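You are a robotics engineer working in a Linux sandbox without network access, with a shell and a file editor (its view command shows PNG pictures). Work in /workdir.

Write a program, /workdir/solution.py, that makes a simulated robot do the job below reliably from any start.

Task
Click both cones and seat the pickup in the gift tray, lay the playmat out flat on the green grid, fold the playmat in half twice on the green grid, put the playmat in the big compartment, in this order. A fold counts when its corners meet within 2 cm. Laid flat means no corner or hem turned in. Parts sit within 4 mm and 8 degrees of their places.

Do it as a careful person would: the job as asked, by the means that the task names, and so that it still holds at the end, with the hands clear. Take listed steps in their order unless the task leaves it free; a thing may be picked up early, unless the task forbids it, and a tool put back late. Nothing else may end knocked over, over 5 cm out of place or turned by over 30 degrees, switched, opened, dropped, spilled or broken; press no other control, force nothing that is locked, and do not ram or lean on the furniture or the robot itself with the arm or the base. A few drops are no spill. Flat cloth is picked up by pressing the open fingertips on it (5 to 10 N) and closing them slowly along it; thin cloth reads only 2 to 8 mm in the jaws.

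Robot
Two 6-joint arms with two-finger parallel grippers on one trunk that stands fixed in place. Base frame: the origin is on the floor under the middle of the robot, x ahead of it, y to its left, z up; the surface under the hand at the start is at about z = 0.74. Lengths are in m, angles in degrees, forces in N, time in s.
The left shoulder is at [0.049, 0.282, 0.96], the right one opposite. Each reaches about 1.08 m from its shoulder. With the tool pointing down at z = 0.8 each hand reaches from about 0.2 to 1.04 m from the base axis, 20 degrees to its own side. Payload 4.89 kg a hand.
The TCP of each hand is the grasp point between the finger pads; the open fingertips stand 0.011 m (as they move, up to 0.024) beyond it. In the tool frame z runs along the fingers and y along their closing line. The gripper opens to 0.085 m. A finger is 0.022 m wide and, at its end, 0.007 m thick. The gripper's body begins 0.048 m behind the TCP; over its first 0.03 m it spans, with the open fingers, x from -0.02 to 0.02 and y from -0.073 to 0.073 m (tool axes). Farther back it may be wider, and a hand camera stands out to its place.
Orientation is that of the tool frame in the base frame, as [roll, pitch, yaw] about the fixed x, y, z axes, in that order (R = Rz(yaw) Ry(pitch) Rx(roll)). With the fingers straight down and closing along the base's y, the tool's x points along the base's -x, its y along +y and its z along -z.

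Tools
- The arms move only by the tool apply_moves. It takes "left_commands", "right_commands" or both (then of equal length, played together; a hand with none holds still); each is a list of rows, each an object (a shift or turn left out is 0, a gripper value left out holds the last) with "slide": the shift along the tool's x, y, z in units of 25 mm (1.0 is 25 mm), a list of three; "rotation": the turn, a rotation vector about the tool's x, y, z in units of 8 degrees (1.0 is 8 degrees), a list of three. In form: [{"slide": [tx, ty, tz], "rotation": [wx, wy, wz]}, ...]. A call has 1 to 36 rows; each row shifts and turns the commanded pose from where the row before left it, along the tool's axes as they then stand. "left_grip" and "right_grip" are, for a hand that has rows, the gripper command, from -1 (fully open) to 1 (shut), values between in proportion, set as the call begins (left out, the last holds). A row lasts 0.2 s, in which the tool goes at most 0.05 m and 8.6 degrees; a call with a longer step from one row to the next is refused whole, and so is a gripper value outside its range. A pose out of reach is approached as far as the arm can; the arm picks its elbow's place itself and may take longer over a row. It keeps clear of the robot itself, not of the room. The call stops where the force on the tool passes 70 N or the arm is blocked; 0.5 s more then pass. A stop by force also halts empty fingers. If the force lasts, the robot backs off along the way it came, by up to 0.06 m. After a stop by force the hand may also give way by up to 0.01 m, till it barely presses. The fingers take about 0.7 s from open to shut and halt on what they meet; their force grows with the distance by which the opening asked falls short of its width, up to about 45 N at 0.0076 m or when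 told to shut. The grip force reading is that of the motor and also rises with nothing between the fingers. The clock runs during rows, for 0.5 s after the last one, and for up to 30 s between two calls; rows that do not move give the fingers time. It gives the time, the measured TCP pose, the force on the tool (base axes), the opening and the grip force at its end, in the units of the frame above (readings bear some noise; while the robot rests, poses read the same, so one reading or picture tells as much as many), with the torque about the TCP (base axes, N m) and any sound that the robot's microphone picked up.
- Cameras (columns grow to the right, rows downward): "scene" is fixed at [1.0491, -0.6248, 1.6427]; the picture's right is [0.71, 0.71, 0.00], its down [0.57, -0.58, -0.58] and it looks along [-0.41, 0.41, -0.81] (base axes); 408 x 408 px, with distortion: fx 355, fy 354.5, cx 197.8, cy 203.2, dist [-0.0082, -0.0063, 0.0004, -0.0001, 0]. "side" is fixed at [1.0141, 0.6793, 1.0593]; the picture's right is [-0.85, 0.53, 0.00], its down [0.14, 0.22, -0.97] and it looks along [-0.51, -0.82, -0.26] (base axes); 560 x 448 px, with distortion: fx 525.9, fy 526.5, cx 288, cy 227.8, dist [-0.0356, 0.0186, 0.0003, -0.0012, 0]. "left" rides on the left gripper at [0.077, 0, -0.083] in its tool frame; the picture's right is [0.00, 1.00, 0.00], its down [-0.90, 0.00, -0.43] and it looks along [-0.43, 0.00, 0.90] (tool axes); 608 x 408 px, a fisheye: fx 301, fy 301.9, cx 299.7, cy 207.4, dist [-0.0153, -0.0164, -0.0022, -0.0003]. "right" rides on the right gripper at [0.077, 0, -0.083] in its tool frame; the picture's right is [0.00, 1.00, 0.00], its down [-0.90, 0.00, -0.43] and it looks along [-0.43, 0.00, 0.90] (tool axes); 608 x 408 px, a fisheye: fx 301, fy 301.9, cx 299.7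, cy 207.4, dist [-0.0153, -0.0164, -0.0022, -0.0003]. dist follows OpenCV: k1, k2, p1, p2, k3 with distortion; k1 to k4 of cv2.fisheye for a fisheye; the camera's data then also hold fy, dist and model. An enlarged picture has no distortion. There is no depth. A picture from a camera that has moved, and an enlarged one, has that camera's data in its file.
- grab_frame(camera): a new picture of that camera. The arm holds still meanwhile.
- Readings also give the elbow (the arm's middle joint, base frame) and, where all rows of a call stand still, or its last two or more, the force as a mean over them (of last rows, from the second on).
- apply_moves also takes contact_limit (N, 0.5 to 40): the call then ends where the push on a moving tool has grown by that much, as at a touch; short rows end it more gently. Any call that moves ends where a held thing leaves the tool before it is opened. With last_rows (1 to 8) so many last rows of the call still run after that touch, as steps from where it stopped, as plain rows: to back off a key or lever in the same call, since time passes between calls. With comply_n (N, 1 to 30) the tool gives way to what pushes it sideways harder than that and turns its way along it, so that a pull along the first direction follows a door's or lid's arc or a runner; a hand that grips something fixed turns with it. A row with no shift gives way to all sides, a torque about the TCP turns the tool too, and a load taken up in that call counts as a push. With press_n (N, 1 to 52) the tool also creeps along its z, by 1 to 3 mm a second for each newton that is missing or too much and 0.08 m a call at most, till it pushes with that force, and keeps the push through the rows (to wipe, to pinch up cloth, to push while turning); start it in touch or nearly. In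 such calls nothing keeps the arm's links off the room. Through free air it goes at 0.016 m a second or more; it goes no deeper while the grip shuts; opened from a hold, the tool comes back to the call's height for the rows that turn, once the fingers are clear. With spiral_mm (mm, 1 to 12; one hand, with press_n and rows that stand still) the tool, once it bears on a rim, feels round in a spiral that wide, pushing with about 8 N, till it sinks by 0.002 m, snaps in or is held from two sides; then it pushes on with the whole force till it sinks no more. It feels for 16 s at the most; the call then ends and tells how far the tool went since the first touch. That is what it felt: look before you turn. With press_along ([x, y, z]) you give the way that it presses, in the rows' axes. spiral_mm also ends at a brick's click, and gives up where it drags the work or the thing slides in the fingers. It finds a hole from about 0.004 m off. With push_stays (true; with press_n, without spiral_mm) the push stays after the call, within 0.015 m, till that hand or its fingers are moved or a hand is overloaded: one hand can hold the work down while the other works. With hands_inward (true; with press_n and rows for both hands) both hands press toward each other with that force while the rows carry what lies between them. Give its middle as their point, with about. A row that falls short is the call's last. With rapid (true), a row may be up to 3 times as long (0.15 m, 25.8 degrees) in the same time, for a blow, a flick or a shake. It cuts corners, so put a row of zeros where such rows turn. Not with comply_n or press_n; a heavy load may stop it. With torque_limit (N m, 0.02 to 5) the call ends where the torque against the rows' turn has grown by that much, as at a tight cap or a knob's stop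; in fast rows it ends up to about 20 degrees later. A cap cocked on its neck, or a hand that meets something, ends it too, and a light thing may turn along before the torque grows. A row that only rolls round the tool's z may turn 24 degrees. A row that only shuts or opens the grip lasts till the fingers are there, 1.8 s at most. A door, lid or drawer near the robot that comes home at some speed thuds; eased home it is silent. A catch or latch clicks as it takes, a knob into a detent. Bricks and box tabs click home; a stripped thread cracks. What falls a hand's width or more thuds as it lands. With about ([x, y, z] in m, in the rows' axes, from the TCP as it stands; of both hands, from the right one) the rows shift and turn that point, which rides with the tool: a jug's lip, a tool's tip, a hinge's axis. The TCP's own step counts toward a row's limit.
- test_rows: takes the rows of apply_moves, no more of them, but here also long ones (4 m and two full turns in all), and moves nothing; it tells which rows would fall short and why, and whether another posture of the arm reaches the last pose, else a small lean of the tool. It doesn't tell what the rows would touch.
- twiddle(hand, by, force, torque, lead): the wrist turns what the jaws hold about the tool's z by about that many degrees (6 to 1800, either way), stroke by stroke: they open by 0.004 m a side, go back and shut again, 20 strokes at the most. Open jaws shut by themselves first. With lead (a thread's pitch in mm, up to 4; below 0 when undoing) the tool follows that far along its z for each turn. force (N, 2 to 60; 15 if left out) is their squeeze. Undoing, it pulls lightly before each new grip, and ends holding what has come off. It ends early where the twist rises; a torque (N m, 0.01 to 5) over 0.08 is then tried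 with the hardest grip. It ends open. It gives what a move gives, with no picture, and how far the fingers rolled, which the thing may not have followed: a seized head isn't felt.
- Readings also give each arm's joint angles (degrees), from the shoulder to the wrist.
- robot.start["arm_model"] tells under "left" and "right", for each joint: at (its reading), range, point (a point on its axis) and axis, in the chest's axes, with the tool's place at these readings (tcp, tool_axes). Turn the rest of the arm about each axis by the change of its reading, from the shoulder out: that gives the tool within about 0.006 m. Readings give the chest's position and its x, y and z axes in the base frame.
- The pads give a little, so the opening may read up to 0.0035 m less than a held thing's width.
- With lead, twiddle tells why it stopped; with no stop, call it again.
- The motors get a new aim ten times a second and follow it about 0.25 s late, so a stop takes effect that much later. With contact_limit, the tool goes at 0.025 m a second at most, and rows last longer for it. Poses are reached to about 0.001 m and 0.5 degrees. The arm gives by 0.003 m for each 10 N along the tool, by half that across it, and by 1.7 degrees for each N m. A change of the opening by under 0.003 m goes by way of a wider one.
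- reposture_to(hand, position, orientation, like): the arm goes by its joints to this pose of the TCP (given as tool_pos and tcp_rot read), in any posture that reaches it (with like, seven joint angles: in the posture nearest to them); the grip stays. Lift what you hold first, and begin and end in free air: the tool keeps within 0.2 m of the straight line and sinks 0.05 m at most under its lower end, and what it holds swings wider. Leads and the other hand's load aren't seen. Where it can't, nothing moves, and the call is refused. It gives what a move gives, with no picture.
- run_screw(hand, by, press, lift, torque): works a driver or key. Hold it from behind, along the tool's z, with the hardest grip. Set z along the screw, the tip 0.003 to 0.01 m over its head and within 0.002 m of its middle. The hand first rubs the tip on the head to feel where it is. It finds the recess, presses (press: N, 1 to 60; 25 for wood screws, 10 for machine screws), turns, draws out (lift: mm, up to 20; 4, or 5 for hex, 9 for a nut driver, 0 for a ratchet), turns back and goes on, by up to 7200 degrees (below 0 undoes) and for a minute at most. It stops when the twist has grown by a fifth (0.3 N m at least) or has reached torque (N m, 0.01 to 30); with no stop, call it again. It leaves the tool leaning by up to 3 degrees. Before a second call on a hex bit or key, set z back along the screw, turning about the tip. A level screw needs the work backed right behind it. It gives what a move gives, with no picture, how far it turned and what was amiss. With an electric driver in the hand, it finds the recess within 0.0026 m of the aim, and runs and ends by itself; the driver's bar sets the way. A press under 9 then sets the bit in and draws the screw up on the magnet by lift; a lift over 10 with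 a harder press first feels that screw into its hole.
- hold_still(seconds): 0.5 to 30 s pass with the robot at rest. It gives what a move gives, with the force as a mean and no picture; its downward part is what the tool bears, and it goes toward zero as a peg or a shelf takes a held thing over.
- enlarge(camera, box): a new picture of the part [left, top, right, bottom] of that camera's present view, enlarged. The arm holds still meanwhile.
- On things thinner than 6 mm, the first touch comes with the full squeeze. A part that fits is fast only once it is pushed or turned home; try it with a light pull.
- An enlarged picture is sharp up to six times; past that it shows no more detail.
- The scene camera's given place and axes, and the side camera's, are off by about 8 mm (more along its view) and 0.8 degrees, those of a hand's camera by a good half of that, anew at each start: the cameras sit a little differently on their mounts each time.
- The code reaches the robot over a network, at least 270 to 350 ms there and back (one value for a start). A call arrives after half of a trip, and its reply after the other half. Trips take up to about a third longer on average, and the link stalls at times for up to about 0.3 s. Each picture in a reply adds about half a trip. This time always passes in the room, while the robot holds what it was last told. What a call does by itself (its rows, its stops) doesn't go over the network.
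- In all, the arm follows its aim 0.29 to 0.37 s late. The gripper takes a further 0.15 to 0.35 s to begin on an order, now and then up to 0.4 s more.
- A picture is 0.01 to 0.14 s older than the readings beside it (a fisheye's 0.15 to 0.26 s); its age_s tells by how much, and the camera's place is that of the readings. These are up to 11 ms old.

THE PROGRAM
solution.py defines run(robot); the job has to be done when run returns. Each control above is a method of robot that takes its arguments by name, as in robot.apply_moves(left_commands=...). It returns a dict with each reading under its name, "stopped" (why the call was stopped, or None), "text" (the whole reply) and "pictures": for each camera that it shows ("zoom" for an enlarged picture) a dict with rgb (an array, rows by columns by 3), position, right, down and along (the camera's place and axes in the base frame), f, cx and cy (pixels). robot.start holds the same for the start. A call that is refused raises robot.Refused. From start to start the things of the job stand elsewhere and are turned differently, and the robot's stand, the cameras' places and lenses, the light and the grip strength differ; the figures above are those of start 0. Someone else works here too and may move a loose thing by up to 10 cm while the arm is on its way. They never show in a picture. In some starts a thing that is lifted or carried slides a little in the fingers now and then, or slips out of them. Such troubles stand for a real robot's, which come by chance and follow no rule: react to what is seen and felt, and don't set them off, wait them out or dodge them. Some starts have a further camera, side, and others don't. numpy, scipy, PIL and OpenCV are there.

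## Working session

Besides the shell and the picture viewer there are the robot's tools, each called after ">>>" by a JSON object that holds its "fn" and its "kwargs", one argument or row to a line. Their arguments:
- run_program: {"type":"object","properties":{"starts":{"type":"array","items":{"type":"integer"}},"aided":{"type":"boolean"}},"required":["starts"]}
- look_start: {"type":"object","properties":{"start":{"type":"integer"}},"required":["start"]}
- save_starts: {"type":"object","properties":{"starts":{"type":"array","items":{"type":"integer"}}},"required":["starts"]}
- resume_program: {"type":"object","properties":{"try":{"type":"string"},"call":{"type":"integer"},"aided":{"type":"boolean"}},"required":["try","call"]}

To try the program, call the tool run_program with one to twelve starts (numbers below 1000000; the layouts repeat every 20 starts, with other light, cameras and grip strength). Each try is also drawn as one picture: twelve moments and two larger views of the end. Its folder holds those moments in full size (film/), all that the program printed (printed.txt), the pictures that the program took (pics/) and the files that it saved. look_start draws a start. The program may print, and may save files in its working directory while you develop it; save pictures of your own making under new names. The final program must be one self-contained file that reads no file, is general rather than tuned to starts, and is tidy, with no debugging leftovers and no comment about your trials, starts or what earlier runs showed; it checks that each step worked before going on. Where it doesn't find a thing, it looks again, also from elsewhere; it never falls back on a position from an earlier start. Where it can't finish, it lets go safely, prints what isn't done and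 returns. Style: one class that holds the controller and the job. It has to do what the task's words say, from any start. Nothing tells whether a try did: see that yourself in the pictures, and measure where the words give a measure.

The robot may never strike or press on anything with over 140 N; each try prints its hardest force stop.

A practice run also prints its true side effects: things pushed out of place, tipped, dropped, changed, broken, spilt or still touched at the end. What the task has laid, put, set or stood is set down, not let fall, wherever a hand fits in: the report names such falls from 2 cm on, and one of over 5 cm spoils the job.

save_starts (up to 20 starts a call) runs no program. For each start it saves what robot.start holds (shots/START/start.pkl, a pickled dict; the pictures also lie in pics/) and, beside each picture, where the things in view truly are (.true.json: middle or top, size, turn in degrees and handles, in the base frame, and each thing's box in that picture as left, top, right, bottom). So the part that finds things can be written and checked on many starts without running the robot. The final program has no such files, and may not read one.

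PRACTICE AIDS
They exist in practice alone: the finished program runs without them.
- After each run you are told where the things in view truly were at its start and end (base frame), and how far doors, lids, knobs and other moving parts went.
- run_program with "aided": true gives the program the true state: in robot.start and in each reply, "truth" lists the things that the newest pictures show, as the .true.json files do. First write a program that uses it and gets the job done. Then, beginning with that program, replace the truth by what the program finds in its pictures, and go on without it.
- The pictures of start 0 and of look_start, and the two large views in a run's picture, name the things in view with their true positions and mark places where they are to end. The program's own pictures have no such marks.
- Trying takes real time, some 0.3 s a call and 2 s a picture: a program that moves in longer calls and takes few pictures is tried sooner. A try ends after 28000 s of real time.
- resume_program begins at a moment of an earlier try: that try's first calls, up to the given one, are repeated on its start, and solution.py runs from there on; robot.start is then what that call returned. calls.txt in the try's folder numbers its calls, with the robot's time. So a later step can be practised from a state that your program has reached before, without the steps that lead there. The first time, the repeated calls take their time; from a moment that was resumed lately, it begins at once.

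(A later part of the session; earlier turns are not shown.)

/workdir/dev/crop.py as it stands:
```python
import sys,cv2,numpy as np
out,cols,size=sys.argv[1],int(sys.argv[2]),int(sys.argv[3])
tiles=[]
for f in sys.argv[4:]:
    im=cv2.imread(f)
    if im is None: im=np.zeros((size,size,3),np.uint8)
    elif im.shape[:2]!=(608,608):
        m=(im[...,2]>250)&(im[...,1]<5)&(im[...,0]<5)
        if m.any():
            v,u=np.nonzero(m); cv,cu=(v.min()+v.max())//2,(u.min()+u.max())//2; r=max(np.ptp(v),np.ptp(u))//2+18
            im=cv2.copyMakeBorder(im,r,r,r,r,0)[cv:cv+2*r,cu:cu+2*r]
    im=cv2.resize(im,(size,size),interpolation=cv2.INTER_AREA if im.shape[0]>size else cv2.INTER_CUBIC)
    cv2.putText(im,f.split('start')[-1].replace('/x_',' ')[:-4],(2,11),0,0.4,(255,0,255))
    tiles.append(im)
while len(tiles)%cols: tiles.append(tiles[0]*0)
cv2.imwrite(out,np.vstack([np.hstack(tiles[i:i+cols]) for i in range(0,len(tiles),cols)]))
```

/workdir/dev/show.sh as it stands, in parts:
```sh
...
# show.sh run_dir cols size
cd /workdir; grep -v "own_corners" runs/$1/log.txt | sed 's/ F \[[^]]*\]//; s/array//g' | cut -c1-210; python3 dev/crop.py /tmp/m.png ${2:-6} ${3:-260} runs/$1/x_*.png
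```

```bash
cd /workdir; ls runs/050_start31 | head -60; grep -n -A40 "fold2 TRUE" runs/050_start31/log.txt | cut -c1-220
```

```text
calls.txt
film
film.png
log.txt
p001.pkl
p002.pkl
p003.pkl
p004.pkl
p005.pkl
p006.pkl
p007.pkl
p008.pkl
p009.pkl
p010.pkl
p011.pkl
p012.pkl
p013.pkl
p014.pkl
p015.pkl
p016.pkl
p017.pkl
p018.pkl
p019.pkl
p020.pkl
p021.pkl
p022.pkl
p023.pkl
p024.pkl
p025.pkl
p026.pkl
p027.pkl
p028.pkl
p029.pkl
p030.pkl
p031.pkl
p032.pkl
p033.pkl
p034.pkl
p035.pkl
p036.pkl
p037.pkl
p038.pkl
p039.pkl
p040.pkl
p041.pkl
p042.pkl
p043.pkl
p044.pkl
p045.pkl
p046.pkl
p047.pkl
p048.pkl
p049.pkl
p050.pkl
p051.pkl
p052.pkl
p053.pkl
p054.pkl
p055.pkl
p056.pkl
167:703.4 call 336 pic 80 fold2 TRUE [[762, -168, 2], [756, -165, 1], [760, -166, 7], [764, -166, 6]] 0.28
168-STATE fold2 call 336 clock 703.4 wall 2768
169-703.4 folded [[0.149, 0.178], [0.145, 0.171]] [0.024 0.062] [0.156 0.182]
170-721.5 steered right [0.6117, -0.081, 0.7593, -89.7004, 0.1026, -0.4995] F [1.0, 0.6, 7.7] w 0.0711 gf 1.7 []
171-727.1 call 345 pic 82 scan TRUE [[539, 2, 2], [544, -1, 1], [541, -1, 7], [537, 0, 6]] 0.27
172-727.1 misses {-1: np.float64(-0.09098864987999589), 1: np.float64(-0.08194355248973872)}
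173-741.7 steered right [0.5208, -0.0639, 0.7593, -3.099, 0.1673, -0.6099] F [2.4, -1.4, 7.5] w 0.0709 gf 1.7 []
174-747.2 call 354 pic 84 scan TRUE [[457, 26, -5], [463, 23, -6], [458, 24, 2], [454, 24, 0]] 0.26
175-747.2 misses {-1: np.float64(0.0010609581587155414), 1: np.float64(0.002732440448908635)}
176-747.2 call 354 pic 84 twisted TRUE [[457, 26, -5], [463, 23, -6], [458, 24, 2], [454, 24, 0]] 0.26
177-STATE twisted call 354 clock 747.2 wall 2915
178-755.2 stow plan -16 [  0.64   -0.465 163.914]
179-755.2 stance {'right': (42, 0)} {'right': np.float64(-0.04932311429248902)}
180-774.6 clamped right [0.4608, -0.0486, 0.7649, 89.8224, 0.0881, -42.4003] F [3.0, -1.3, 6.9] w 0.0042 gf 43.7 []
181-789.1 laid [[0.571, -0.428, 0.005], [0.583, -0.446, 0.005], [0.584, -0.406, 0.013], [0.585, -0.408, 0.006]]
182-     gaps {'AB': 22, 'AC': 27, 'AD': 24, 'BC': 41, 'BD': 38, 'CD': 7}
183-794.3 call 373 pic 86 stowed TRUE [[572, -428, 5], [583, -447, 5], [587, -399, 15], [588, -400, 8]] 0.25
184-STATE stowed call 373 clock 794.3 wall 3105
185-801.6 stowed 2817 [0.157 0.161] -0.012
186-810.1 wall right [0.5973, -0.6118, 0.7808, -16.2998, -0.0398, 0.22] F [0.7, 0.4, 0.5] w 0.003 gf 39.2 []
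187-814.6 slid right [0.5971, -0.2944, 0.7806, -16.5998, -0.0387, 0.2202] F [-1.0, -1.8, 3.6] w 0.0028 gf 39.1 []
188-821.2 insert [  0.6435  -0.147  163.1316] 14 18 1.0
189-821.2 see cone [ 0.7512 -0.0606  0.7705] 0.0 5e-05 0.77
190-821.2 seated cone [0.0005 0.0003] 0
191-824.8 insert [  0.6433  -0.1474 163.0941] 14 21 1.0
192-824.8 see cone [ 0.6022 -0.0158  0.7695] 0.0 5e-05 0.77
193-824.8 seated cone [0.0001 0.0004] 0
194-827.9 insert [  0.643   -0.1471 163.0656] 14 21 1.0
195-827.9 see pickup [ 0.6771 -0.0388  0.7606] -17.1 0.00019 0.762
196-827.9 see pickup [ 0.6734 -0.0941  0.762 ] 0.0 1.0 0.762
197-827.9 see pickup [ 0.6936 -0.0027  0.762 ] 0.0 1.0 0.762
198-827.9 seated pickup [ 0.0004 -0.0001] 0.1
199-The gift set is packed.
200-836.5 call 395 pic 95 end TRUE [[574, -110, 5], [585, -129, 5], [589, -81, 15], [591, -82, 8]] 0.25
201-wall 3191 Wed Dec 23 02:52:22 2026
```

```bash
cd /workdir; grep -v "rubbed\|pinched\| rub " runs/050_start37/log.txt | sed -n '/heap/,$p' | cut -c1-200
```

```text
186.1 heap (array([ 0.85344654,  0.22067077, 17.35407639]), True)
199.1 heap left [0.8771, 0.1566, 0.788, 104.3001, -0.0722, -0.1216] F [-0.3, 1.1, -0.6] w 0.0035 gf 4.7 []
204.8 towed left [0.5302, -0.0784, 0.7878, 0.3, 0.3, 0.0016] F [0.2, 0.9, -0.5] w 0.0022 gf 39.7 []
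211.2 call 109 pic 40 scan TRUE [[748, 164, 6], [580, -70, 1], [644, -88, 1], [847, -19, 1]] 0.51
211.2 flatness [ 0.686 -0.024 40.385] [0.341 0.206] 0.491 [0.023 0.061 0.061 0.01 ] -0.001 -0.01 False False
STATE scan call 109 clock 211.2 wall 529
211.2 spread plan 0.6 28 0 (np.False_, -0.011, np.float64(129.78738120297461)) {-1: array([ 0.799, -0.027]), 1: array([0.716, 0.115])}
229.9 call 118 pic 42 scan TRUE [[753, 169, 1], [586, -69, 1], [672, -115, 1], [890, -82, 1]] 0.66
229.9 flatness [ 0.722 -0.051 42.74 ] [0.349 0.278] 0.639 [0.023 0.057 0.062 0.021] -0.001 -0.021 False False
STATE scan1 call 118 clock 229.9 wall 592
229.9 spread plan 1.05 28 0 (np.False_, -0.011, np.float64(131.90632731182208)) {-1: array([ 0.843, -0.087]), 1: array([0.726, 0.118])}
251.4 stretched 0.117
274.2 call 137 pic 44 scan TRUE [[835, 76, 4], [570, -40, 1], [587, -243, 1], [865, -211, 1]] 0.73
274.2 flatness [ 0.709 -0.083  4.271] [0.301 0.3  ] 0.707 [0.058 0.048 0.056 0.033] -0.001 -0.028 False False
STATE scan2 call 137 clock 274.2 wall 841
274.2 spread plan 0.99 6 0 (np.False_, -0.011, np.float64(152.3700804411593)) {-1: array([ 0.819, -0.187]), 1: array([0.806, 0.038])}
300.5 stretched 0.117
323.2 call 156 pic 46 scan TRUE [[865, 72, 9], [565, 31, 11], [597, -260, 1], [845, -222, 1]] 0.75
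323.2 flatness [ 0.729 -0.089  8.746] [0.326 0.299] 0.751 [0.059 0.039 0.052 0.054] 0.003 -0.01 False False
STATE scan3 call 156 clock 323.2 wall 1141
323.2 spread plan 1.06 -5 0 (np.False_, -0.011, np.float64(175.4616742442777)) {-1: array([ 0.8  , -0.189]), 1: array([0.823, 0.043])}
348.9 stretched 0.117
371.7 call 175 pic 48 scan TRUE [[850, 74, 7], [552, -11, 11], [633, -291, 1], [870, -213, 1]] 0.77
371.7 flatness [ 0.737 -0.107 15.916] [0.322 0.3  ] 0.76 [0.058 0.035 0.057 0.055] 0.01 0.02 True False
STATE scan4 call 175 clock 371.7 wall 1419
371.7 tauten 0.109 0 1 0.048
390.7 call 184 pic 50 scan TRUE [[851, 67, 6], [530, -17, 11], [586, -305, 1], [876, -218, 3]] 0.88
390.7 flatness [ 0.719 -0.119 14.613] [0.354 0.304] 0.87 [0.058 0.024 0.062 0.055] 0.01 0.033 False False
STATE scan5 call 184 clock 390.7 wall 1477
390.7 spread plan 1.19 3 0 (np.False_, -0.011, np.float64(173.2161549250333)) {-1: array([ 0.824, -0.217]), 1: array([0.812, 0.03 ])}
412.7 stretched 0.127
435.8 call 203 pic 52 scan TRUE [[842, 90, 30], [602, 71, 11], [585, -219, 1], [902, -181, 3]] 0.8
435.8 flatness [ 0.739 -0.072  2.663] [0.319 0.31 ] 0.797 [0.059 0.05  0.058 0.054] 0.02 -0.007 True False
STATE scan6 call 203 clock 435.8 wall 1716
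435.8 tauten 0.095 2 3 0.019
454.4 call 212 pic 54 scan TRUE [[897, 100, 11], [549, 65, 11], [567, -228, 1], [898, -181, 4]] 0.94
454.4 flatness [ 0.734 -0.065  5.315] [0.372 0.305] 0.949 [0.058 0.05  0.063 0.054] 0.023 -0.005 True True
STATE scan7 call 212 clock 454.4 wall 1773
454.4 tauten 0.029 1 3 0.039
471.1 call 221 pic 56 scan TRUE [[891, 96, 10], [545, 67, 11], [562, -223, 1], [916, -199, 3]] 0.98
471.1 flatness [ 0.727 -0.067  3.72 ] [0.361 0.305] 0.98 [0.059 0.057 0.066 0.055] 0.023 0.006 True True
STATE scan8 call 221 clock 471.1 wall 1816
471.1 tauten 0.008 0 3 0.003
471.1 onto grid [-0.018 -0.   ]
486.5 call 230 pic 58 scan TRUE [[879, 93, 10], [530, 68, 11], [545, -222, 1], [900, -200, 3]] 0.98
486.5 flatness [ 0.713 -0.068  3.17 ] [0.363 0.304] 0.985 [0.059 0.06  0.066 0.055] 0.023 -0.008 True True
STATE scan9 call 230 clock 486.5 wall 1857
486.5 tauten 0.008 0 3 0.001
486.5 fold plan 184 (-0.01, np.float64(187.24444840936485))
486.5 call 230 pic 58 flat TRUE [[879, 93, 10], [530, 68, 11], [545, -222, 1], [900, -200, 3]] 0.98
STATE flat call 230 clock 486.5 wall 1857
509.6 lopsided {-1: np.float64(0.014000000000000012), 1: np.float64(0.0050000000000000044)} [0.0024, 0.0025]
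539.8 call 249 pic 62 scan TRUE [[833, -132, 14], [817, -147, 1], [522, -152, 7], [536, -151, 5]] 0.52
539.8 call 249 pic 62 fold1 TRUE [[833, -132, 14], [817, -147, 1], [522, -152, 7], [536, -151, 5]] 0.52
STATE fold1 call 249 clock 539.8 wall 2121
539.8 folded [[0.297, 0.173], [0.312, 0.159]] [0.069 0.063] [0.187 0.319]
539.8 START OVER
543.0 call 252 pic 64 scan TRUE [[833, -132, 14], [817, -147, 1], [522, -152, 7], [536, -151, 5]] 0.52
543.0 flatness [ 0.676 -0.065  1.485] [0.322 0.187] 0.516 [0.069 0.064 0.023 0.025] -0.0 -0.022 False False
STATE scan10 call 252 clock 543.0 wall 2130
543.0 spread plan 1.06 -86 0 (np.False_, -0.011, np.float64(41.58866654764927)) {-1: array([ 0.549, -0.112]), 1: array([ 0.8  , -0.107])}
571.8 stretched 0.121
594.9 call 271 pic 66 scan TRUE [[825, 80, 4], [841, 43, 1], [836, -219, 1], [852, -203, 14]] 0.45
594.9 flatness [ 0.768 -0.073 93.721] [0.307 0.167] 0.433 [0.064 0.05  0.025 0.024] -0.001 -0.038 False False
STATE scan11 call 271 clock 594.9 wall 2438
594.9 spread plan 0.15 7 0 (np.False_, -0.011, np.float64(146.21899535835297)) {-1: array([ 0.817, -0.191]), 1: array([0.798, 0.048])}
621.3 stretched 0.119
644.0 call 290 pic 68 scan TRUE [[856, 74, 3], [847, 26, 1], [860, -225, 4], [847, -209, 6]] 0.4
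644.0 flatness [ 0.789 -0.075 90.   ] [0.303 0.146] 0.396 [0.065 0.049 0.023 0.025] -0.001 -0.043 False False
STATE scan12 call 290 clock 644.0 wall 2724
644.0 spread plan 0.13 1 0 (np.False_, -0.011, np.float64(175.56415913155968)) {-1: array([ 0.818, -0.195]), 1: array([0.816, 0.043])}
670.4 stretched 0.12
692.9 call 309 pic 70 scan TRUE [[862, 76, 5], [843, 26, 1], [867, -221, 3], [853, -215, 7]] 0.44
692.9 flatness [ 0.786 -0.072 89.556] [0.304 0.169] 0.431 [0.07  0.058 0.024 0.025] -0.001 -0.041 False False
STATE scan13 call 309 clock 692.9 wall 2988
692.9 spread plan 0.0 1 0 (np.False_, -0.011, np.float64(175.7994600749361)) {-1: array([ 0.825, -0.195]), 1: array([0.824, 0.051])}
718.9 stretched 0.128
722.1 LAY DOWN None [0.0032, 0.0]
738.4 call 325 pic 72 scan TRUE [[798, -47, 3], [773, -101, 1], [530, -38, 2], [583, -31, 1]] 0.32
738.4 flatness [ 0.642 -0.082 11.793] [0.321 0.132] 0.307 [0.025 0.011 0.023 0.06 ] -0.001 -0.002 False False
STATE scan14 call 325 clock 738.4 wall 3233
738.4 spread plan 2.2 -258 -360 (np.False_, -0.011, np.float64(35.805903130287845)) {-1: array([ 0.736, -0.041]), 1: array([ 0.548, -0.083])}
758.0 call 334 pic 74 scan TRUE [[841, -101, 4], [768, -97, 1], [510, -35, 6], [574, -25, 1]] 0.33
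758.0 flatness [ 0.679 -0.07  14.036] [0.324 0.157] 0.321 [0.024 0.041 0.024 0.038] -0.001 -0.019 False False
STATE scan15 call 334 clock 758.0 wall 3289
758.0 spread plan 2.09 9 0 (np.False_, -0.011, np.float64(172.91986547544892)) {-1: array([ 0.796, -0.085]), 1: array([0.774, 0.002])}
776.0 call 343 pic 76 scan TRUE [[873, -190, 3], [798, -145, 1], [560, -39, 6], [625, -44, 1]] 0.37
776.0 flatness [ 0.715 -0.108  0.441] [0.32  0.172] 0.344 [0.024 0.052 0.025 0.038] -0.001 -0.035 False False
STATE scan16 call 343 clock 776.0 wall 3344
776.0 spread plan 1.11 1 0 (np.False_, -0.011, np.float64(191.23940225148087)) {-1: array([ 0.832, -0.166]), 1: array([ 0.823, -0.049])}
798.3 stretched 0.057
821.4 call 362 pic 78 scan TRUE [[845, -161, 11], [758, 4, 9], [519, -2, 2], [579, -146, 2]] 0.55
821.4 flatness [  0.688  -0.038 176.217] [0.339 0.227] 0.532 [0.021 0.024 0.058 0.066] -0.001 -0.031 False False
STATE scan17 call 362 clock 821.4 wall 3556
821.4 spread plan 0.82 -93 -90 (np.False_, -0.011, np.float64(15.540949326753775)) {-1: array([ 0.6  , -0.102]), 1: array([ 0.823, -0.116])}
839.6 call 371 pic 80 scan TRUE [[842, -175, 9], [750, 2, 9], [508, -14, 3], [546, -155, 2]] 0.6
839.6 flatness [  0.681  -0.045 175.885] [0.347 0.237] 0.581 [0.021 0.022 0.059 0.068] -0.001 -0.02 False False
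STATE scan18 call 371 clock 839.6 wall 3601
839.6 spread plan 0.82 -94 -90 (np.False_, -0.011, np.float64(14.946279299985633)) {-1: array([ 0.57 , -0.112]), 1: array([ 0.819, -0.129])}
861.5 stretched 0.125
882.2 call 390 pic 82 scan TRUE [[818, -249, 9], [791, 90, 9], [503, 99, 2], [521, -256, 4]] 0.99
882.2 flatness [  0.657  -0.076 -86.367] [0.371 0.309] 0.991 [0.06  0.058 0.066 0.047] 0.023 -0.012 True True
STATE scan19 call 390 clock 882.2 wall 3753
882.2 tauten 0.017 1 3 0.031
898.8 call 399 pic 84 scan TRUE [[811, -239, 10], [796, 102, 10], [507, 95, 2], [519, -255, 3]] 0.96
898.8 flatness [  0.66   -0.07  -88.926] [0.361 0.303] 0.96 [0.06  0.06  0.065 0.053] 0.023 -0.016 True True
STATE scan20 call 399 clock 898.8 wall 3798
898.8 tauten 0.012 2 3 -0.001
898.8 smooth [0.802 0.103]
916.5 call 407 pic 86 scan TRUE [[811, -239, 10], [801, 107, 8], [507, 95, 2], [519, -255, 3]] 0.96
916.5 flatness [  0.66   -0.071 -88.905] [0.361 0.303] 0.962 [0.061 0.06  0.064 0.059] 0.023 -0.016 True True
STATE scan21 call 407 clock 916.5 wall 3840
916.5 tauten 0.007 0 1 -0.007
916.5 fold plan 93 (-0.01, np.float64(5.889564417634574))
916.5 call 407 pic 86 flat TRUE [[811, -239, 10], [801, 107, 8], [507, 95, 2], [519, -255, 3]] 0.96
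STATE flat1 call 407 clock 916.5 wall 3840
933.9 lopsided {1: np.float64(0.0040000000000000036), -1: np.float64(-0.0010000000000000009)} [0.0022, 0.0019]
955.8 call 426 pic 90 scan TRUE [[814, -157, 10], [801, -133, 1], [521, -122, 1], [518, -154, 4]] 0.49
955.8 call 426 pic 90 fold1 TRUE [[814, -157, 10], [801, -133, 1], [521, -122, 1], [518, -154, 4]] 0.49
STATE fold11 call 426 clock 955.8 wall 3998
955.8 folded [[0.298, 0.172], [0.297, 0.175]] [0.061 0.064] [0.18  0.309]
955.8 misses {-1: np.float64(-0.05934791653835736), 1: np.float64(-0.05247085967657761)}
972.6 call 435 pic 92 scan TRUE [[751, -176, 9], [741, -150, 1], [467, -117, -11], [459, -148, -6]] 0.5
972.6 misses {-1: np.float64(0.005047478529343952), 1: np.float64(-0.004747786553677025)}
972.6 stance {'left': (42, 8), 'right': (34, 8)} {'left': np.float64(-0.014821360525308198), 'right': np.float64(-0.12566995972750922)}
993.2 clamped left [0.461, -0.0118, 0.7638, -93.098, -8.763, -42.0251] F [2.0, -0.5, 3.2] w 0.0027 gf 40.3 []
993.2 clamped right [0.4647, -0.1288, 0.7677, 92.3233, 8.4273, -34.4241] F [3.1, -0.5, 9.1] w 0.0026 gf 40.1 []
999.3 call 448 pic 96 mid TRUE [[757, -175, 10], [743, -152, 1], [702, -138, 91], [704, -168, 99]] 0.25
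1002.6 call 451 pic 98 mid TRUE [[758, -175, 10], [744, -152, 1], [731, -140, 56], [736, -170, 63]] 0.24
1014.1 call 457 pic 100 scan TRUE [[770, -176, 8], [753, -154, 1], [758, -147, 23], [769, -173, 9]] 0.26
1014.1 call 457 pic 100 fold2 TRUE [[770, -176, 8], [753, -154, 1], [758, -147, 23], [769, -173, 9]] 0.26
STATE fold2 call 457 clock 1014.1 wall 4265
1014.1 folded [[0.144, 0.171], [0.139, 0.176]] [0.025 0.07 ] [0.156 0.182]
1032.3 steered right [0.6095, -0.0863, 0.7593, -89.6999, -0.0995, -0.1005] F [0.6, 0.7, 6.5] w 0.0707 gf 1.7 []
1037.9 call 466 pic 102 scan TRUE [[533, 2, 6], [550, -20, 1], [547, -27, 22], [535, -1, 7]] 0.26
1037.9 misses {-1: np.float64(-0.08705459453709141), 1: np.float64(-0.07794620469007796)}
1052.3 steered right [0.52, -0.0667, 0.7593, -3.0998, 0.1943, -0.1107] F [2.6, -0.9, 8.9] w 0.0708 gf 1.9 []
1058.0 call 475 pic 104 scan TRUE [[457, 26, -2], [474, 8, -11], [468, -3, 22], [459, 23, 0]] 0.26
1058.0 misses {-1: np.float64(0.0010205973808512514), 1: np.float64(0.0006118184721441988)}
1058.0 call 475 pic 104 twisted TRUE [[457, 26, -2], [474, 8, -11], [468, -3, 22], [459, 23, 0]] 0.26
STATE twisted call 475 clock 1058.0 wall 4399
1066.1 stow plan -103 [  0.789  -0.436 257.454]
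1066.1 stance {'right': (42, 0)} {'right': np.float64(-0.04825160611854859)}
1086.1 clamped right [0.4612, -0.0485, 0.766, 90.2, 0.1491, -42.6997] F [0.7, -0.2, 6.2] w 0.0045 gf 39.7 []
1102.1 laid [[0.929, -0.395, 0.026], [0.909, -0.404, 0.005], [0.912, -0.409, 0.038], [0.925, -0.397, 0.026]]
     gaps {'AB': 30, 'AC': 25, 'AD': 4, 'BC': 34, 'BD': 27, 'CD': 21}
1107.5 call 494 pic 106 stowed TRUE [[932, -391, 14], [907, -408, 5], [908, -399, 32], [927, -392, 14]] 0.26
STATE stowed call 494 clock 1107.5 wall 4609
1113.5 stowed 2824 [0.148 0.177] -0.019
1122.2 wall right [0.8017, -0.5611, 0.781, -12.6997, 0.1511, -0.2391] F [-0.1, 0.4, 0.5] w 0.0029 gf 36.1 []
1124.3 slid right [0.8035, -0.5173, 0.7813, -12.5997, 0.0321, -0.3146] F [-0.1, 0.8, -1.3] w 0.0029 gf 34.4 []
1130.5 insert [  0.7932  -0.3925 257.3625] 14 21 0.97
1130.5 see cone [ 0.6991 -0.2915  0.7693] 0.0 3e-05 0.77
1130.5 seated cone [-0.0006  0.0003] 0
1134.2 insert [  0.7933  -0.3925 257.4707] 14 21 1.0
1134.2 see cone [ 0.6654 -0.4435  0.769 ] 0.0 3e-05 0.77
1134.2 seated cone [-0.0006  0.0003] 0
1137.5 insert [  0.7931  -0.3921 257.4833] 14 21 1.0
1137.5 see pickup [ 0.7394 -0.3794  0.762 ] 0.0 1.0 0.762
1137.5 see pickup [ 0.6797 -0.3676  0.7619] 77.5 0.00027 0.762
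1137.5 see pickup [ 0.641  -0.3587  0.762 ] 0.0 1.0 0.762
1137.5 seated pickup [-0.0027 -0.0001] 0.0
The gift set is packed.
1145.2 call 516 pic 115 end TRUE [[933, -347, 14], [908, -364, 5], [908, -355, 32], [928, -348, 14]] 0.26
wall 4676 Wed Dec 23 03:17:08 2026
```

```bash
cd /workdir; ls runs/050_start37/x_* | tr '\n' ' '; python3 dev/crop.py /tmp/a.png 6 300 $(ls runs/050_start37/x_*scan1.png | head -24); python3 dev/crop.py /tmp/b.png 4 450 $(ls runs/050_start31/x_* | tail -8); ls runs/050_start31/x_* | tail -8
```

```text
runs/050_start37/x_01_scan1.png runs/050_start37/x_02_scan1.png runs/050_start37/x_03_scan1.png runs/050_start37/x_04_scan1.png runs/050_start37/x_05_scan1.png runs/050_start37/x_06_scan1.png runs/050_start37/x_07_scan1.png runs/050_start37/x_08_scan1.png runs/050_start37/x_09_scan1.png runs/050_start37/x_10_scan1.png runs/050_start37/x_11_scan2.png runs/050_start37/x_12_scan1.png runs/050_start37/x_13_scan1.png runs/050_start37/x_14_scan1.png runs/050_start37/x_15_scan1.png runs/050_start37/x_16_scan1.png runs/050_start37/x_17_scan1.png runs/050_start37/x_18_scan1.png runs/050_start37/x_19_scan1.png runs/050_start37/x_20_scan1.png runs/050_start37/x_21_scan1.png runs/050_start37/x_22_scan1.png runs/050_start37/x_23_scan1.png runs/050_start37/x_24_scan2.png runs/050_start37/x_25_scan2.png runs/050_start37/x_26_clamped_left.png runs/050_start37/x_27_clamped_right.png runs/050_start37/x_28_mid0.png runs/050_start37/x_29_mid0.png runs/050_start37/x_30_scan4.png runs/050_start37/x_31_scan4.png runs/050_start37/x_32_scan4.png runs/050_start37/x_33_clamped_right.png runs/050_start37/x_34_laid.png runs/050_start37/x_99_end.png runs/050_start31/x_21_mid0.png
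runs/050_start31/x_22_mid0.png
runs/050_start31/x_23_scan4.png
runs/050_start31/x_24_scan4.png
runs/050_start31/x_25_scan4.png
runs/050_start31/x_26_clamped_right.png
runs/050_start31/x_27_laid.png
runs/050_start31/x_99_end.png
```

```bash
cd /workdir; for s in 30 31 35 32 36; do echo == $s; grep  "flatness\|spread plan\|stretched\|SLIP\|LAY\|tauten\|scan TRUE" runs/050_start$s/log.txt | sed '/fold1/q' | sed 's/np.float64//g; s/array//g; s/(np.False_.*{/{/; s/call .* scan TRUE//' | cut -c1-130 | awk '/\[\[/{c=$0; next} /flatness/{print $0; print "      " c; next} {print}' | head -40; done
```

```text
== 30
33.0 SLIP stopped in row 8 (right hand): the held thing left the tool; the commanded pose is now the measured one
235.6 flatness [ 0.637  0.008 38.053] [0.331 0.199] 0.496 [0.031 0.06  0.059 0.005] -0.001 -0.015 False False
      235.6  [[710, 184, 3], [564, 0, 1], [594, -106, 1], [809, 26, 1]] 0.52
235.6 spread plan 0.24 32 0 {-1: ([0.761, 0.015]), 1: ([0.674, 0.137])}
253.8 flatness [ 0.647  0.004 34.261] [0.312 0.287] 0.624 [0.031 0.055 0.059 0.008] -0.001 -0.014 False False
      253.8  [[699, 207, 1], [590, 0, 1], [623, -137, 1], [847, -19, 1]] 0.64
253.8 spread plan 0.35 34 0 {-1: ([ 0.802, -0.031]), 1: ([0.673, 0.154])}
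279.8 stretched 0.114
302.1 flatness [ 0.667 -0.035  7.245] [0.322 0.293] 0.751 [0.059 0.049 0.05  0.037] -0.001 -0.022 False False
      302.1  [[801, 129, 8], [507, 25, 1], [541, -200, 1], [811, -158, 2]] 0.76
302.1 spread plan 0.75 1 0 {-1: ([ 0.767, -0.139]), 1: ([0.77 , 0.091])}
328.3 stretched 0.119
350.4 flatness [ 0.668 -0.031  2.537] [0.305 0.307] 0.762 [0.059 0.048 0.052 0.036] -0.001 -0.03 False False
      350.4  [[811, 127, 1], [533, 40, 1], [535, -191, 2], [816, -168, 1]] 0.78
350.4 spread plan 1.05 -86 0 {-1: ([ 0.555, -0.148]), 1: ([ 0.787, -0.126])}
378.8 stretched 0.144
401.0 flatness [ 0.639 -0.039 96.379] [0.355 0.298] 0.844 [0.04  0.051 0.064 0.058] -0.001 0.009 False False
      401.0  [[471, 117, 1], [538, -230, 5], [772, -186, 2], [769, 138, 1]] 0.85
401.0 spread plan 0.5 -266 -360 {-1: ([0.741, 0.095]), 1: ([0.509, 0.08 ])}
428.5 stretched 0.12
450.5 flatness [ 0.654 -0.03  -3.641] [0.299 0.322] 0.803 [0.055 0.038 0.055 0.058] 0.015 -0.028 False False
      450.5  [[811, 121, 1], [519, 111, 5], [509, -181, 2], [784, -173, 2]] 0.81
450.5 spread plan 1.3 -89 0 {-1: ([ 0.532, -0.141]), 1: ([ 0.754, -0.14 ])}
468.4 flatness [ 0.638 -0.05   0.661] [0.323 0.311] 0.833 [0.056 0.045 0.059 0.058] 0.011 -0.015 True False
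      468.4  [[783, 107, 1], [503, 102, 5], [479, -192, 1], [801, -179, 4]] 0.83
468.4 tauten 0.076 2 3 0.016
486.2 flatness [ 0.638 -0.047  1.419] [0.371 0.305] 0.957 [0.056 0.054 0.062 0.059] 0.016 -0.014 True True
      486.2  [[818, 109, 1], [461, 99, 5], [464, -196, 1], [798, -178, 5]] 0.96
486.2 tauten 0.023 1 3 0.03
502.0 flatness [ 0.633 -0.047  0.   ] [0.362 0.306] 0.984 [0.055 0.059 0.063 0.059] 0.022 -0.013 True True
      502.0  [[812, 105, 1], [459, 101, 5], [460, -191, 2], [815, -193, 2]] 0.99
502.0 tauten 0.009 0 3 -0.001
== 31
171.5 flatness [ 0.659 -0.044 16.844] [0.335 0.195] 0.437 [0.019 0.059 0.061 0.002] -0.001 -0.005 False False
      171.5  [[788, 91, 1], [601, -83, 1], [638, -95, 3], [842, -67, 1]] 0.45
171.5 spread plan 0.32 19 0 {-1: ([ 0.794, -0.069]), 1: ([0.749, 0.058])}
190.5 flatness [ 0.682 -0.071 18.118] [0.326 0.302] 0.631 [-0.     0.056  0.066  0.022] -0.001 -0.029 False False
      190.5  [[791, 122, 1], [612, -76, 1], [671, -132, 3], [882, -156, 1]] 0.65
190.5 spread plan 0.09 18 0 {-1: ([ 0.833, -0.151]), 1: ([0.756, 0.078])}
211.9 stretched 0.122
234.5 flatness [ 0.708 -0.091 14.125] [0.284 0.295] 0.71 [0.059 0.058 0.057 0.058] 0.019 -0.006 False False
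      234.5  [[771, 76, 1], [540, 15, 1], [617, -265, 1], [872, -188, 12]] 0.71
234.5 spread plan 0.61 22 0 {-1: ([ 0.83, -0.18]), 1: ([0.738, 0.044])}
261.7 stretched 0.125
284.2 flatness [ 0.723 -0.071 -4.538] [0.305 0.297] 0.731 [0.059 0.058 0.046 0.059] 0.001 -0.041 False False
      284.2  [[833, 66, 1], [602, 87, 1], [570, -207, 1], [853, -224, 17]] 0.73
284.2 spread plan 1.03 6 0 {-1: ([ 0.815, -0.19 ]), 1: ([0.795, 0.037])}
309.4 stretched 0.114
331.8 flatness [ 0.719 -0.075 90.864] [0.299 0.237] 0.621 [0.035 0.047 0.059 0.059] 0.006 -0.044 False False
      331.8  [[835, 74, 1], [604, 69, 1], [618, -227, 1], [831, -216, 1]] 0.63
331.8 spread plan 1.31 -177 -180 {-1: ([0.649, 0.046]), 1: ([ 0.656, -0.198])}
352.7 stretched 0.123
373.4 flatness [ 0.672 -0.079 -1.077] [0.362 0.303] 0.956 [0.059 0.06  0.04  0.058] -0.001 -0.001 True False
      373.4  [[781, 66, 1], [498, 72, 1], [496, -224, 1], [848, -216, 7]] 0.96
373.4 tauten 0.041 2 3 -0.022
391.5 flatness [ 0.669 -0.077  0.   ] [0.356 0.304] 0.951 [0.058 0.059 0.04  0.059] -0.001 -0.001 True False
      391.5  [[785, 70, 3], [492, 71, 1], [497, -224, 1], [845, -213, 7]] 0.95
391.5 tauten 0.034 2 3 -0.02
409.9 flatness [ 0.669 -0.077  0.   ] [0.356 0.304] 0.95 [0.058 0.06  0.041 0.059] -0.001 -0.001 True False
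      409.9  [[790, 70, 3], [495, 72, 1], [497, -224, 1], [845, -212, 7]] 0.96
409.9 tauten 0.033 2 3 -0.015
427.0 flatness [ 0.666 -0.076  0.796] [0.356 0.304] 0.952 [0.059 0.059 0.04  0.058] -0.001 0.002 True False
      427.0  [[783, 72, 2], [488, 70, 1], [496, -225, 1], [843, -209, 7]] 0.95
427.0 tauten 0.034 2 3 -0.018
444.8 flatness [ 0.664 -0.075  1.198] [0.356 0.304] 0.948 [0.059 0.059 0.039 0.058] -0.001 0.003 True False
      444.8  [[780, 74, 2], [486, 70, 1], [496, -225, 1], [843, -207, 7]] 0.95
444.8 tauten 0.035 2 3 -0.018
462.9 flatness [ 0.662 -0.074  1.802] [0.356 0.304] 0.949 [0.059 0.059 0.039 0.059] -0.001 0.007 True False
      462.9  [[776, 75, 2], [482, 69, 1], [496, -226, 1], [843, -204, 7]] 0.95
462.9 tauten 0.035 2 3 -0.019
481.0 flatness [ 0.662 -0.074  2.106] [0.356 0.304] 0.951 [0.058 0.06  0.04  0.058] -0.001 0.008 True False
      481.0  [[778, 77, 2], [481, 68, 1], [496, -227, 1], [843, -203, 7]] 0.95
498.5 flatness [ 0.662 -0.073  2.639] [0.354 0.306] 0.952 [0.059 0.059 0.042 0.058] -0.001 0.004 True False
== 35
187.2 flatness [ 0.627  0.069 38.705] [0.326 0.207] 0.493 [0.027 0.061 0.062 0.   ] -0.001 -0.019 False False
      187.2  [[689, 252, 2], [558, 18, 3], [592, -3, 1], [802, 93, 1]] 0.51
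187.2 spread plan 0.33 36 0 {-1: ([0.756, 0.08 ]), 1: ([0.672, 0.195])}
205.9 flatness [ 0.652  0.05  36.074] [0.317 0.294] 0.664 [0.028 0.056 0.061 0.009] -0.001 -0.003 False False
      205.9  [[691, 264, 1], [589, 29, 1], [636, -41, 1], [858, 31, 1]] 0.68
205.9 spread plan 0.95 36 0 {-1: ([0.813, 0.022]), 1: ([0.676, 0.205])}
233.2 stretched 0.118
257.7 flatness [0.667 0.021 3.228] [0.287 0.307] 0.782 [0.058 0.044 0.055 0.059] 0.015 -0.035 False False
      257.7  [[798, 182, 1], [520, 157, 1], [543, -136, 1], [815, -109, 1]] 0.79
257.7 spread plan 1.18 -85 0 {-1: ([ 0.566, -0.093]), 1: ([ 0.79 , -0.071])}
285.8 stretched 0.123
308.2 flatness [ 0.704  0.038 98.604] [0.359 0.272] 0.741 [0.044 0.049 0.063 0.06 ] -0.001 -0.013 False False
      308.2  [[548, 197, 3], [606, -158, 1], [814, -122, 3], [814, 170, 1]] 0.74
308.2 spread plan 0.85 0 0 {-1: ([ 0.78 , -0.098]), 1: ([0.781, 0.139])}
333.9 stretched 0.117
357.9 flatness [   0.669    0.019 -179.033] [0.281 0.345] 0.7 [0.045 0.063 0.059 0.046] -0.001 -0.015 False False
      357.9  [[526, 188, 3], [626, -156, 1], [802, -115, 6], [804, 168, 2]] 0.7
357.9 spread plan 1.02 86 0 {-1: ([0.78 , 0.131]), 1: ([0.558, 0.144])}
381.2 SLIP stopped in row 13 (left hand): the held thing left the tool; the commanded pose is now the measured one
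382.8 LAY DOWN stopped in row 13 (left hand): the held thing left the tool; the commanded pose is now the measured one [0.0, 0.003
400.4 flatness [ 0.642  0.026 72.173] [0.178 0.346] 0.413 [0.01  0.036 0.03  0.058] -0.001 -0.02 False False
      400.4  [[547, 25, 15], [457, 24, 1], [659, 23, 1], [797, 70, 1]] 0.43
400.4 spread plan 2.25 -222 -180 {-1: ([0.585, 0.103]), 1: ([0.508, 0.022])}
418.8 flatness [ 0.622  0.035 74.089] [0.193 0.342] 0.453 [0.005 0.032 0.027 0.058] -0.001 0.003 False False
      418.8  [[525, 67, 42], [434, 15, 1], [649, 20, 3], [780, 91, 1]] 0.47
418.8 spread plan 2.38 -220 -180 {-1: ([0.577, 0.115]), 1: ([0.488, 0.016])}
436.5 flatness [ 0.607  0.041 71.405] [0.21  0.336] 0.482 [-0.     0.038  0.027  0.06 ] -0.001 0.02 False False
      436.5  [[495, 43, 4], [418, 13, -1], [636, 17, 3], [763, 100, 1]] 0.5
436.5 spread plan 2.14 -219 -180 {-1: ([0.567, 0.133]), 1: ([0.473, 0.014])}
457.9 stretched 0.077
479.1 flatness [ 0.595  0.037 90.744] [0.241 0.307] 0.594 [0.047 0.022 0.022 0.059] -0.001 -0.002 False False
      479.1  [[495, -18, 3], [445, -86, 1], [703, -72, 1], [738, 102, 1]] 0.6
479.1 spread plan 0.94 -87 0 {-1: ([ 0.471, -0.041]), 1: ([ 0.696, -0.033])}
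497.5 flatness [ 0.6    0.026 92.474] [0.234 0.308] 0.588 [0.049 0.023 0.021 0.056] -0.001 -0.009 False False
      497.5  [[500, -30, 3], [457, -99, 1], [719, -82, 1], [740, 92, 1]] 0.59
497.5 spread plan 0.93 -87 0 {-1: ([ 0.478, -0.053]), 1: ([ 0.704, -0.04 ])}
525.3 stretched 0.114
548.2 flatness [   0.647    0.013 -175.994] [0.319 0.303] 0.832 [0.053 0.058 0.065 0.049] 0.013 -0.021 True False
      548.2  [[497, -149, 4], [790, -114, 1], [791, 172, 2], [480, 147, 8]] 0.83
548.2 tauten 0.064 2 3 0.031
== 32
171.3 flatness [ 0.519  0.006 31.608] [0.334 0.188] 0.393 [0.031 0.058 0.066 0.   ] -0.001 -0.01 False False
      171.3  [[620, 161, 2], [449, -29, 1], [486, -45, 1], [691, 19, 1]] 0.42
171.3 spread plan 0.67 26 0 {-1: ([0.644, 0.007]), 1: ([0.578, 0.123])}
189.4 flatness [ 0.535 -0.018 26.025] [0.329 0.302] 0.607 [0.011 0.056 0.066 0.021] -0.001 -0.016 False False
      189.4  [[617, 190, 1], [458, -26, 1], [527, -74, 1], [746, -74, 1]] 0.63
189.4 spread plan 0.13 26 0 {-1: ([ 0.698, -0.075]), 1: ([0.591, 0.142])}
213.3 stretched 0.124
234.9 flatness [ 0.575 -0.035 -1.548] [0.301 0.318] 0.808 [0.059 0.046 0.063 0.059] 0.016 -0.026 False False
      234.9  [[728, 120, 1], [428, 102, 1], [433, -189, 1], [707, -173, 9]] 0.82
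234.9 spread plan 0.95 -3 0 {-1: ([ 0.673, -0.158]), 1: ([0.683, 0.081])}
260.4 stretched 0.12
281.9 flatness [ 0.587 -0.042 97.696] [0.319 0.264] 0.656 [0.035 0.052 0.058 0.058] 0.011 -0.007 False False
      281.9  [[695, 132, 1], [440, 74, 1], [486, -214, 1], [695, -161, 2]] 0.67
281.9 spread plan 1.35 -171 -180 {-1: ([0.488, 0.056]), 1: ([ 0.524, -0.185])}
302.2 stretched 0.125
322.0 flatness [ 0.519 -0.016  2.045] [0.357 0.316] 0.982 [0.059 0.059 0.063 0.057] 0.022 -0.001 True True
      322.0  [[689, 146, 1], [341, 124, 1], [345, -173, 1], [699, -145, 6]] 0.99
322.0 tauten 0.01 1 3 0.019
337.0 flatness [ 0.52  -0.017  2.761] [0.36  0.308] 0.99 [0.059 0.059 0.063 0.057] 0.022 0.002 True True
      337.0  [[691, 144, 1], [336, 126, 1], [349, -170, 1], [704, -151, 6]] 1.0
337.0 tauten 0.004 0 3 0.001
== 36
183.6 flatness [ 0.612  0.015 23.963] [0.343 0.205] 0.433 [0.031 0.06  0.055 0.   ] -0.001 -0.007 False False
      183.6  [[732, 176, 11], [569, -36, 1], [588, -60, 1], [795, -8, 1]] 0.46
183.6 spread plan 0.31 20 0 {-1: ([ 0.747, -0.007]), 1: ([0.682, 0.137])}
202.9 flatness [ 0.68  -0.028 38.234] [0.342 0.27 ] 0.537 [0.032 0.053 0.059 0.006] -0.001 -0.032 False False
      202.9  [[730, 189, 1], [579, -36, 1], [611, -98, 1], [829, -79, 1]] 0.57
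202.9 spread plan 0.83 20 0 {-1: ([ 0.782, -0.078]), 1: ([0.697, 0.135])}
229.3 stretched 0.117
252.8 flatness [ 0.663 -0.027  2.342] [0.315 0.309] 0.804 [0.059 0.037 0.056 0.057] -0.001 -0.036 False False
      252.8  [[800, 134, 3], [524, 122, 7], [513, -174, 1], [825, -153, 1]] 0.82
252.8 spread plan 1.31 -182 -180 {-1: ([0.564, 0.093]), 1: ([ 0.556, -0.149])}
279.6 stretched 0.124
301.0 flatness [ 0.618 -0.022  3.636] [0.364 0.308] 0.991 [0.058 0.056 0.063 0.056] 0.022 0.003 True True
      301.0  [[787, 142, 9], [437, 118, 7], [449, -179, 2], [805, -143, 3]] 1.0
301.0 tauten 0.013 1 2 0.015
317.3 flatness [ 0.623 -0.019  3.377] [0.365 0.302] 0.971 [0.058 0.059 0.063 0.056] 0.021 0.005 True True
      317.3  [[786, 141, 8], [436, 120, 8], [457, -174, 2], [811, -149, 3]] 0.97
317.3 tauten 0.007 1 2 -0.006
333.9 flatness [ 0.636 -0.019  3.233] [0.367 0.304] 0.976 [0.059 0.06  0.064 0.058] 0.022 -0.009 True True
      333.9  [[802, 141, 6], [449, 120, 9], [469, -173, 2], [826, -148, 3]] 0.98
333.9 tauten 0.007 1 2 -0.005
```

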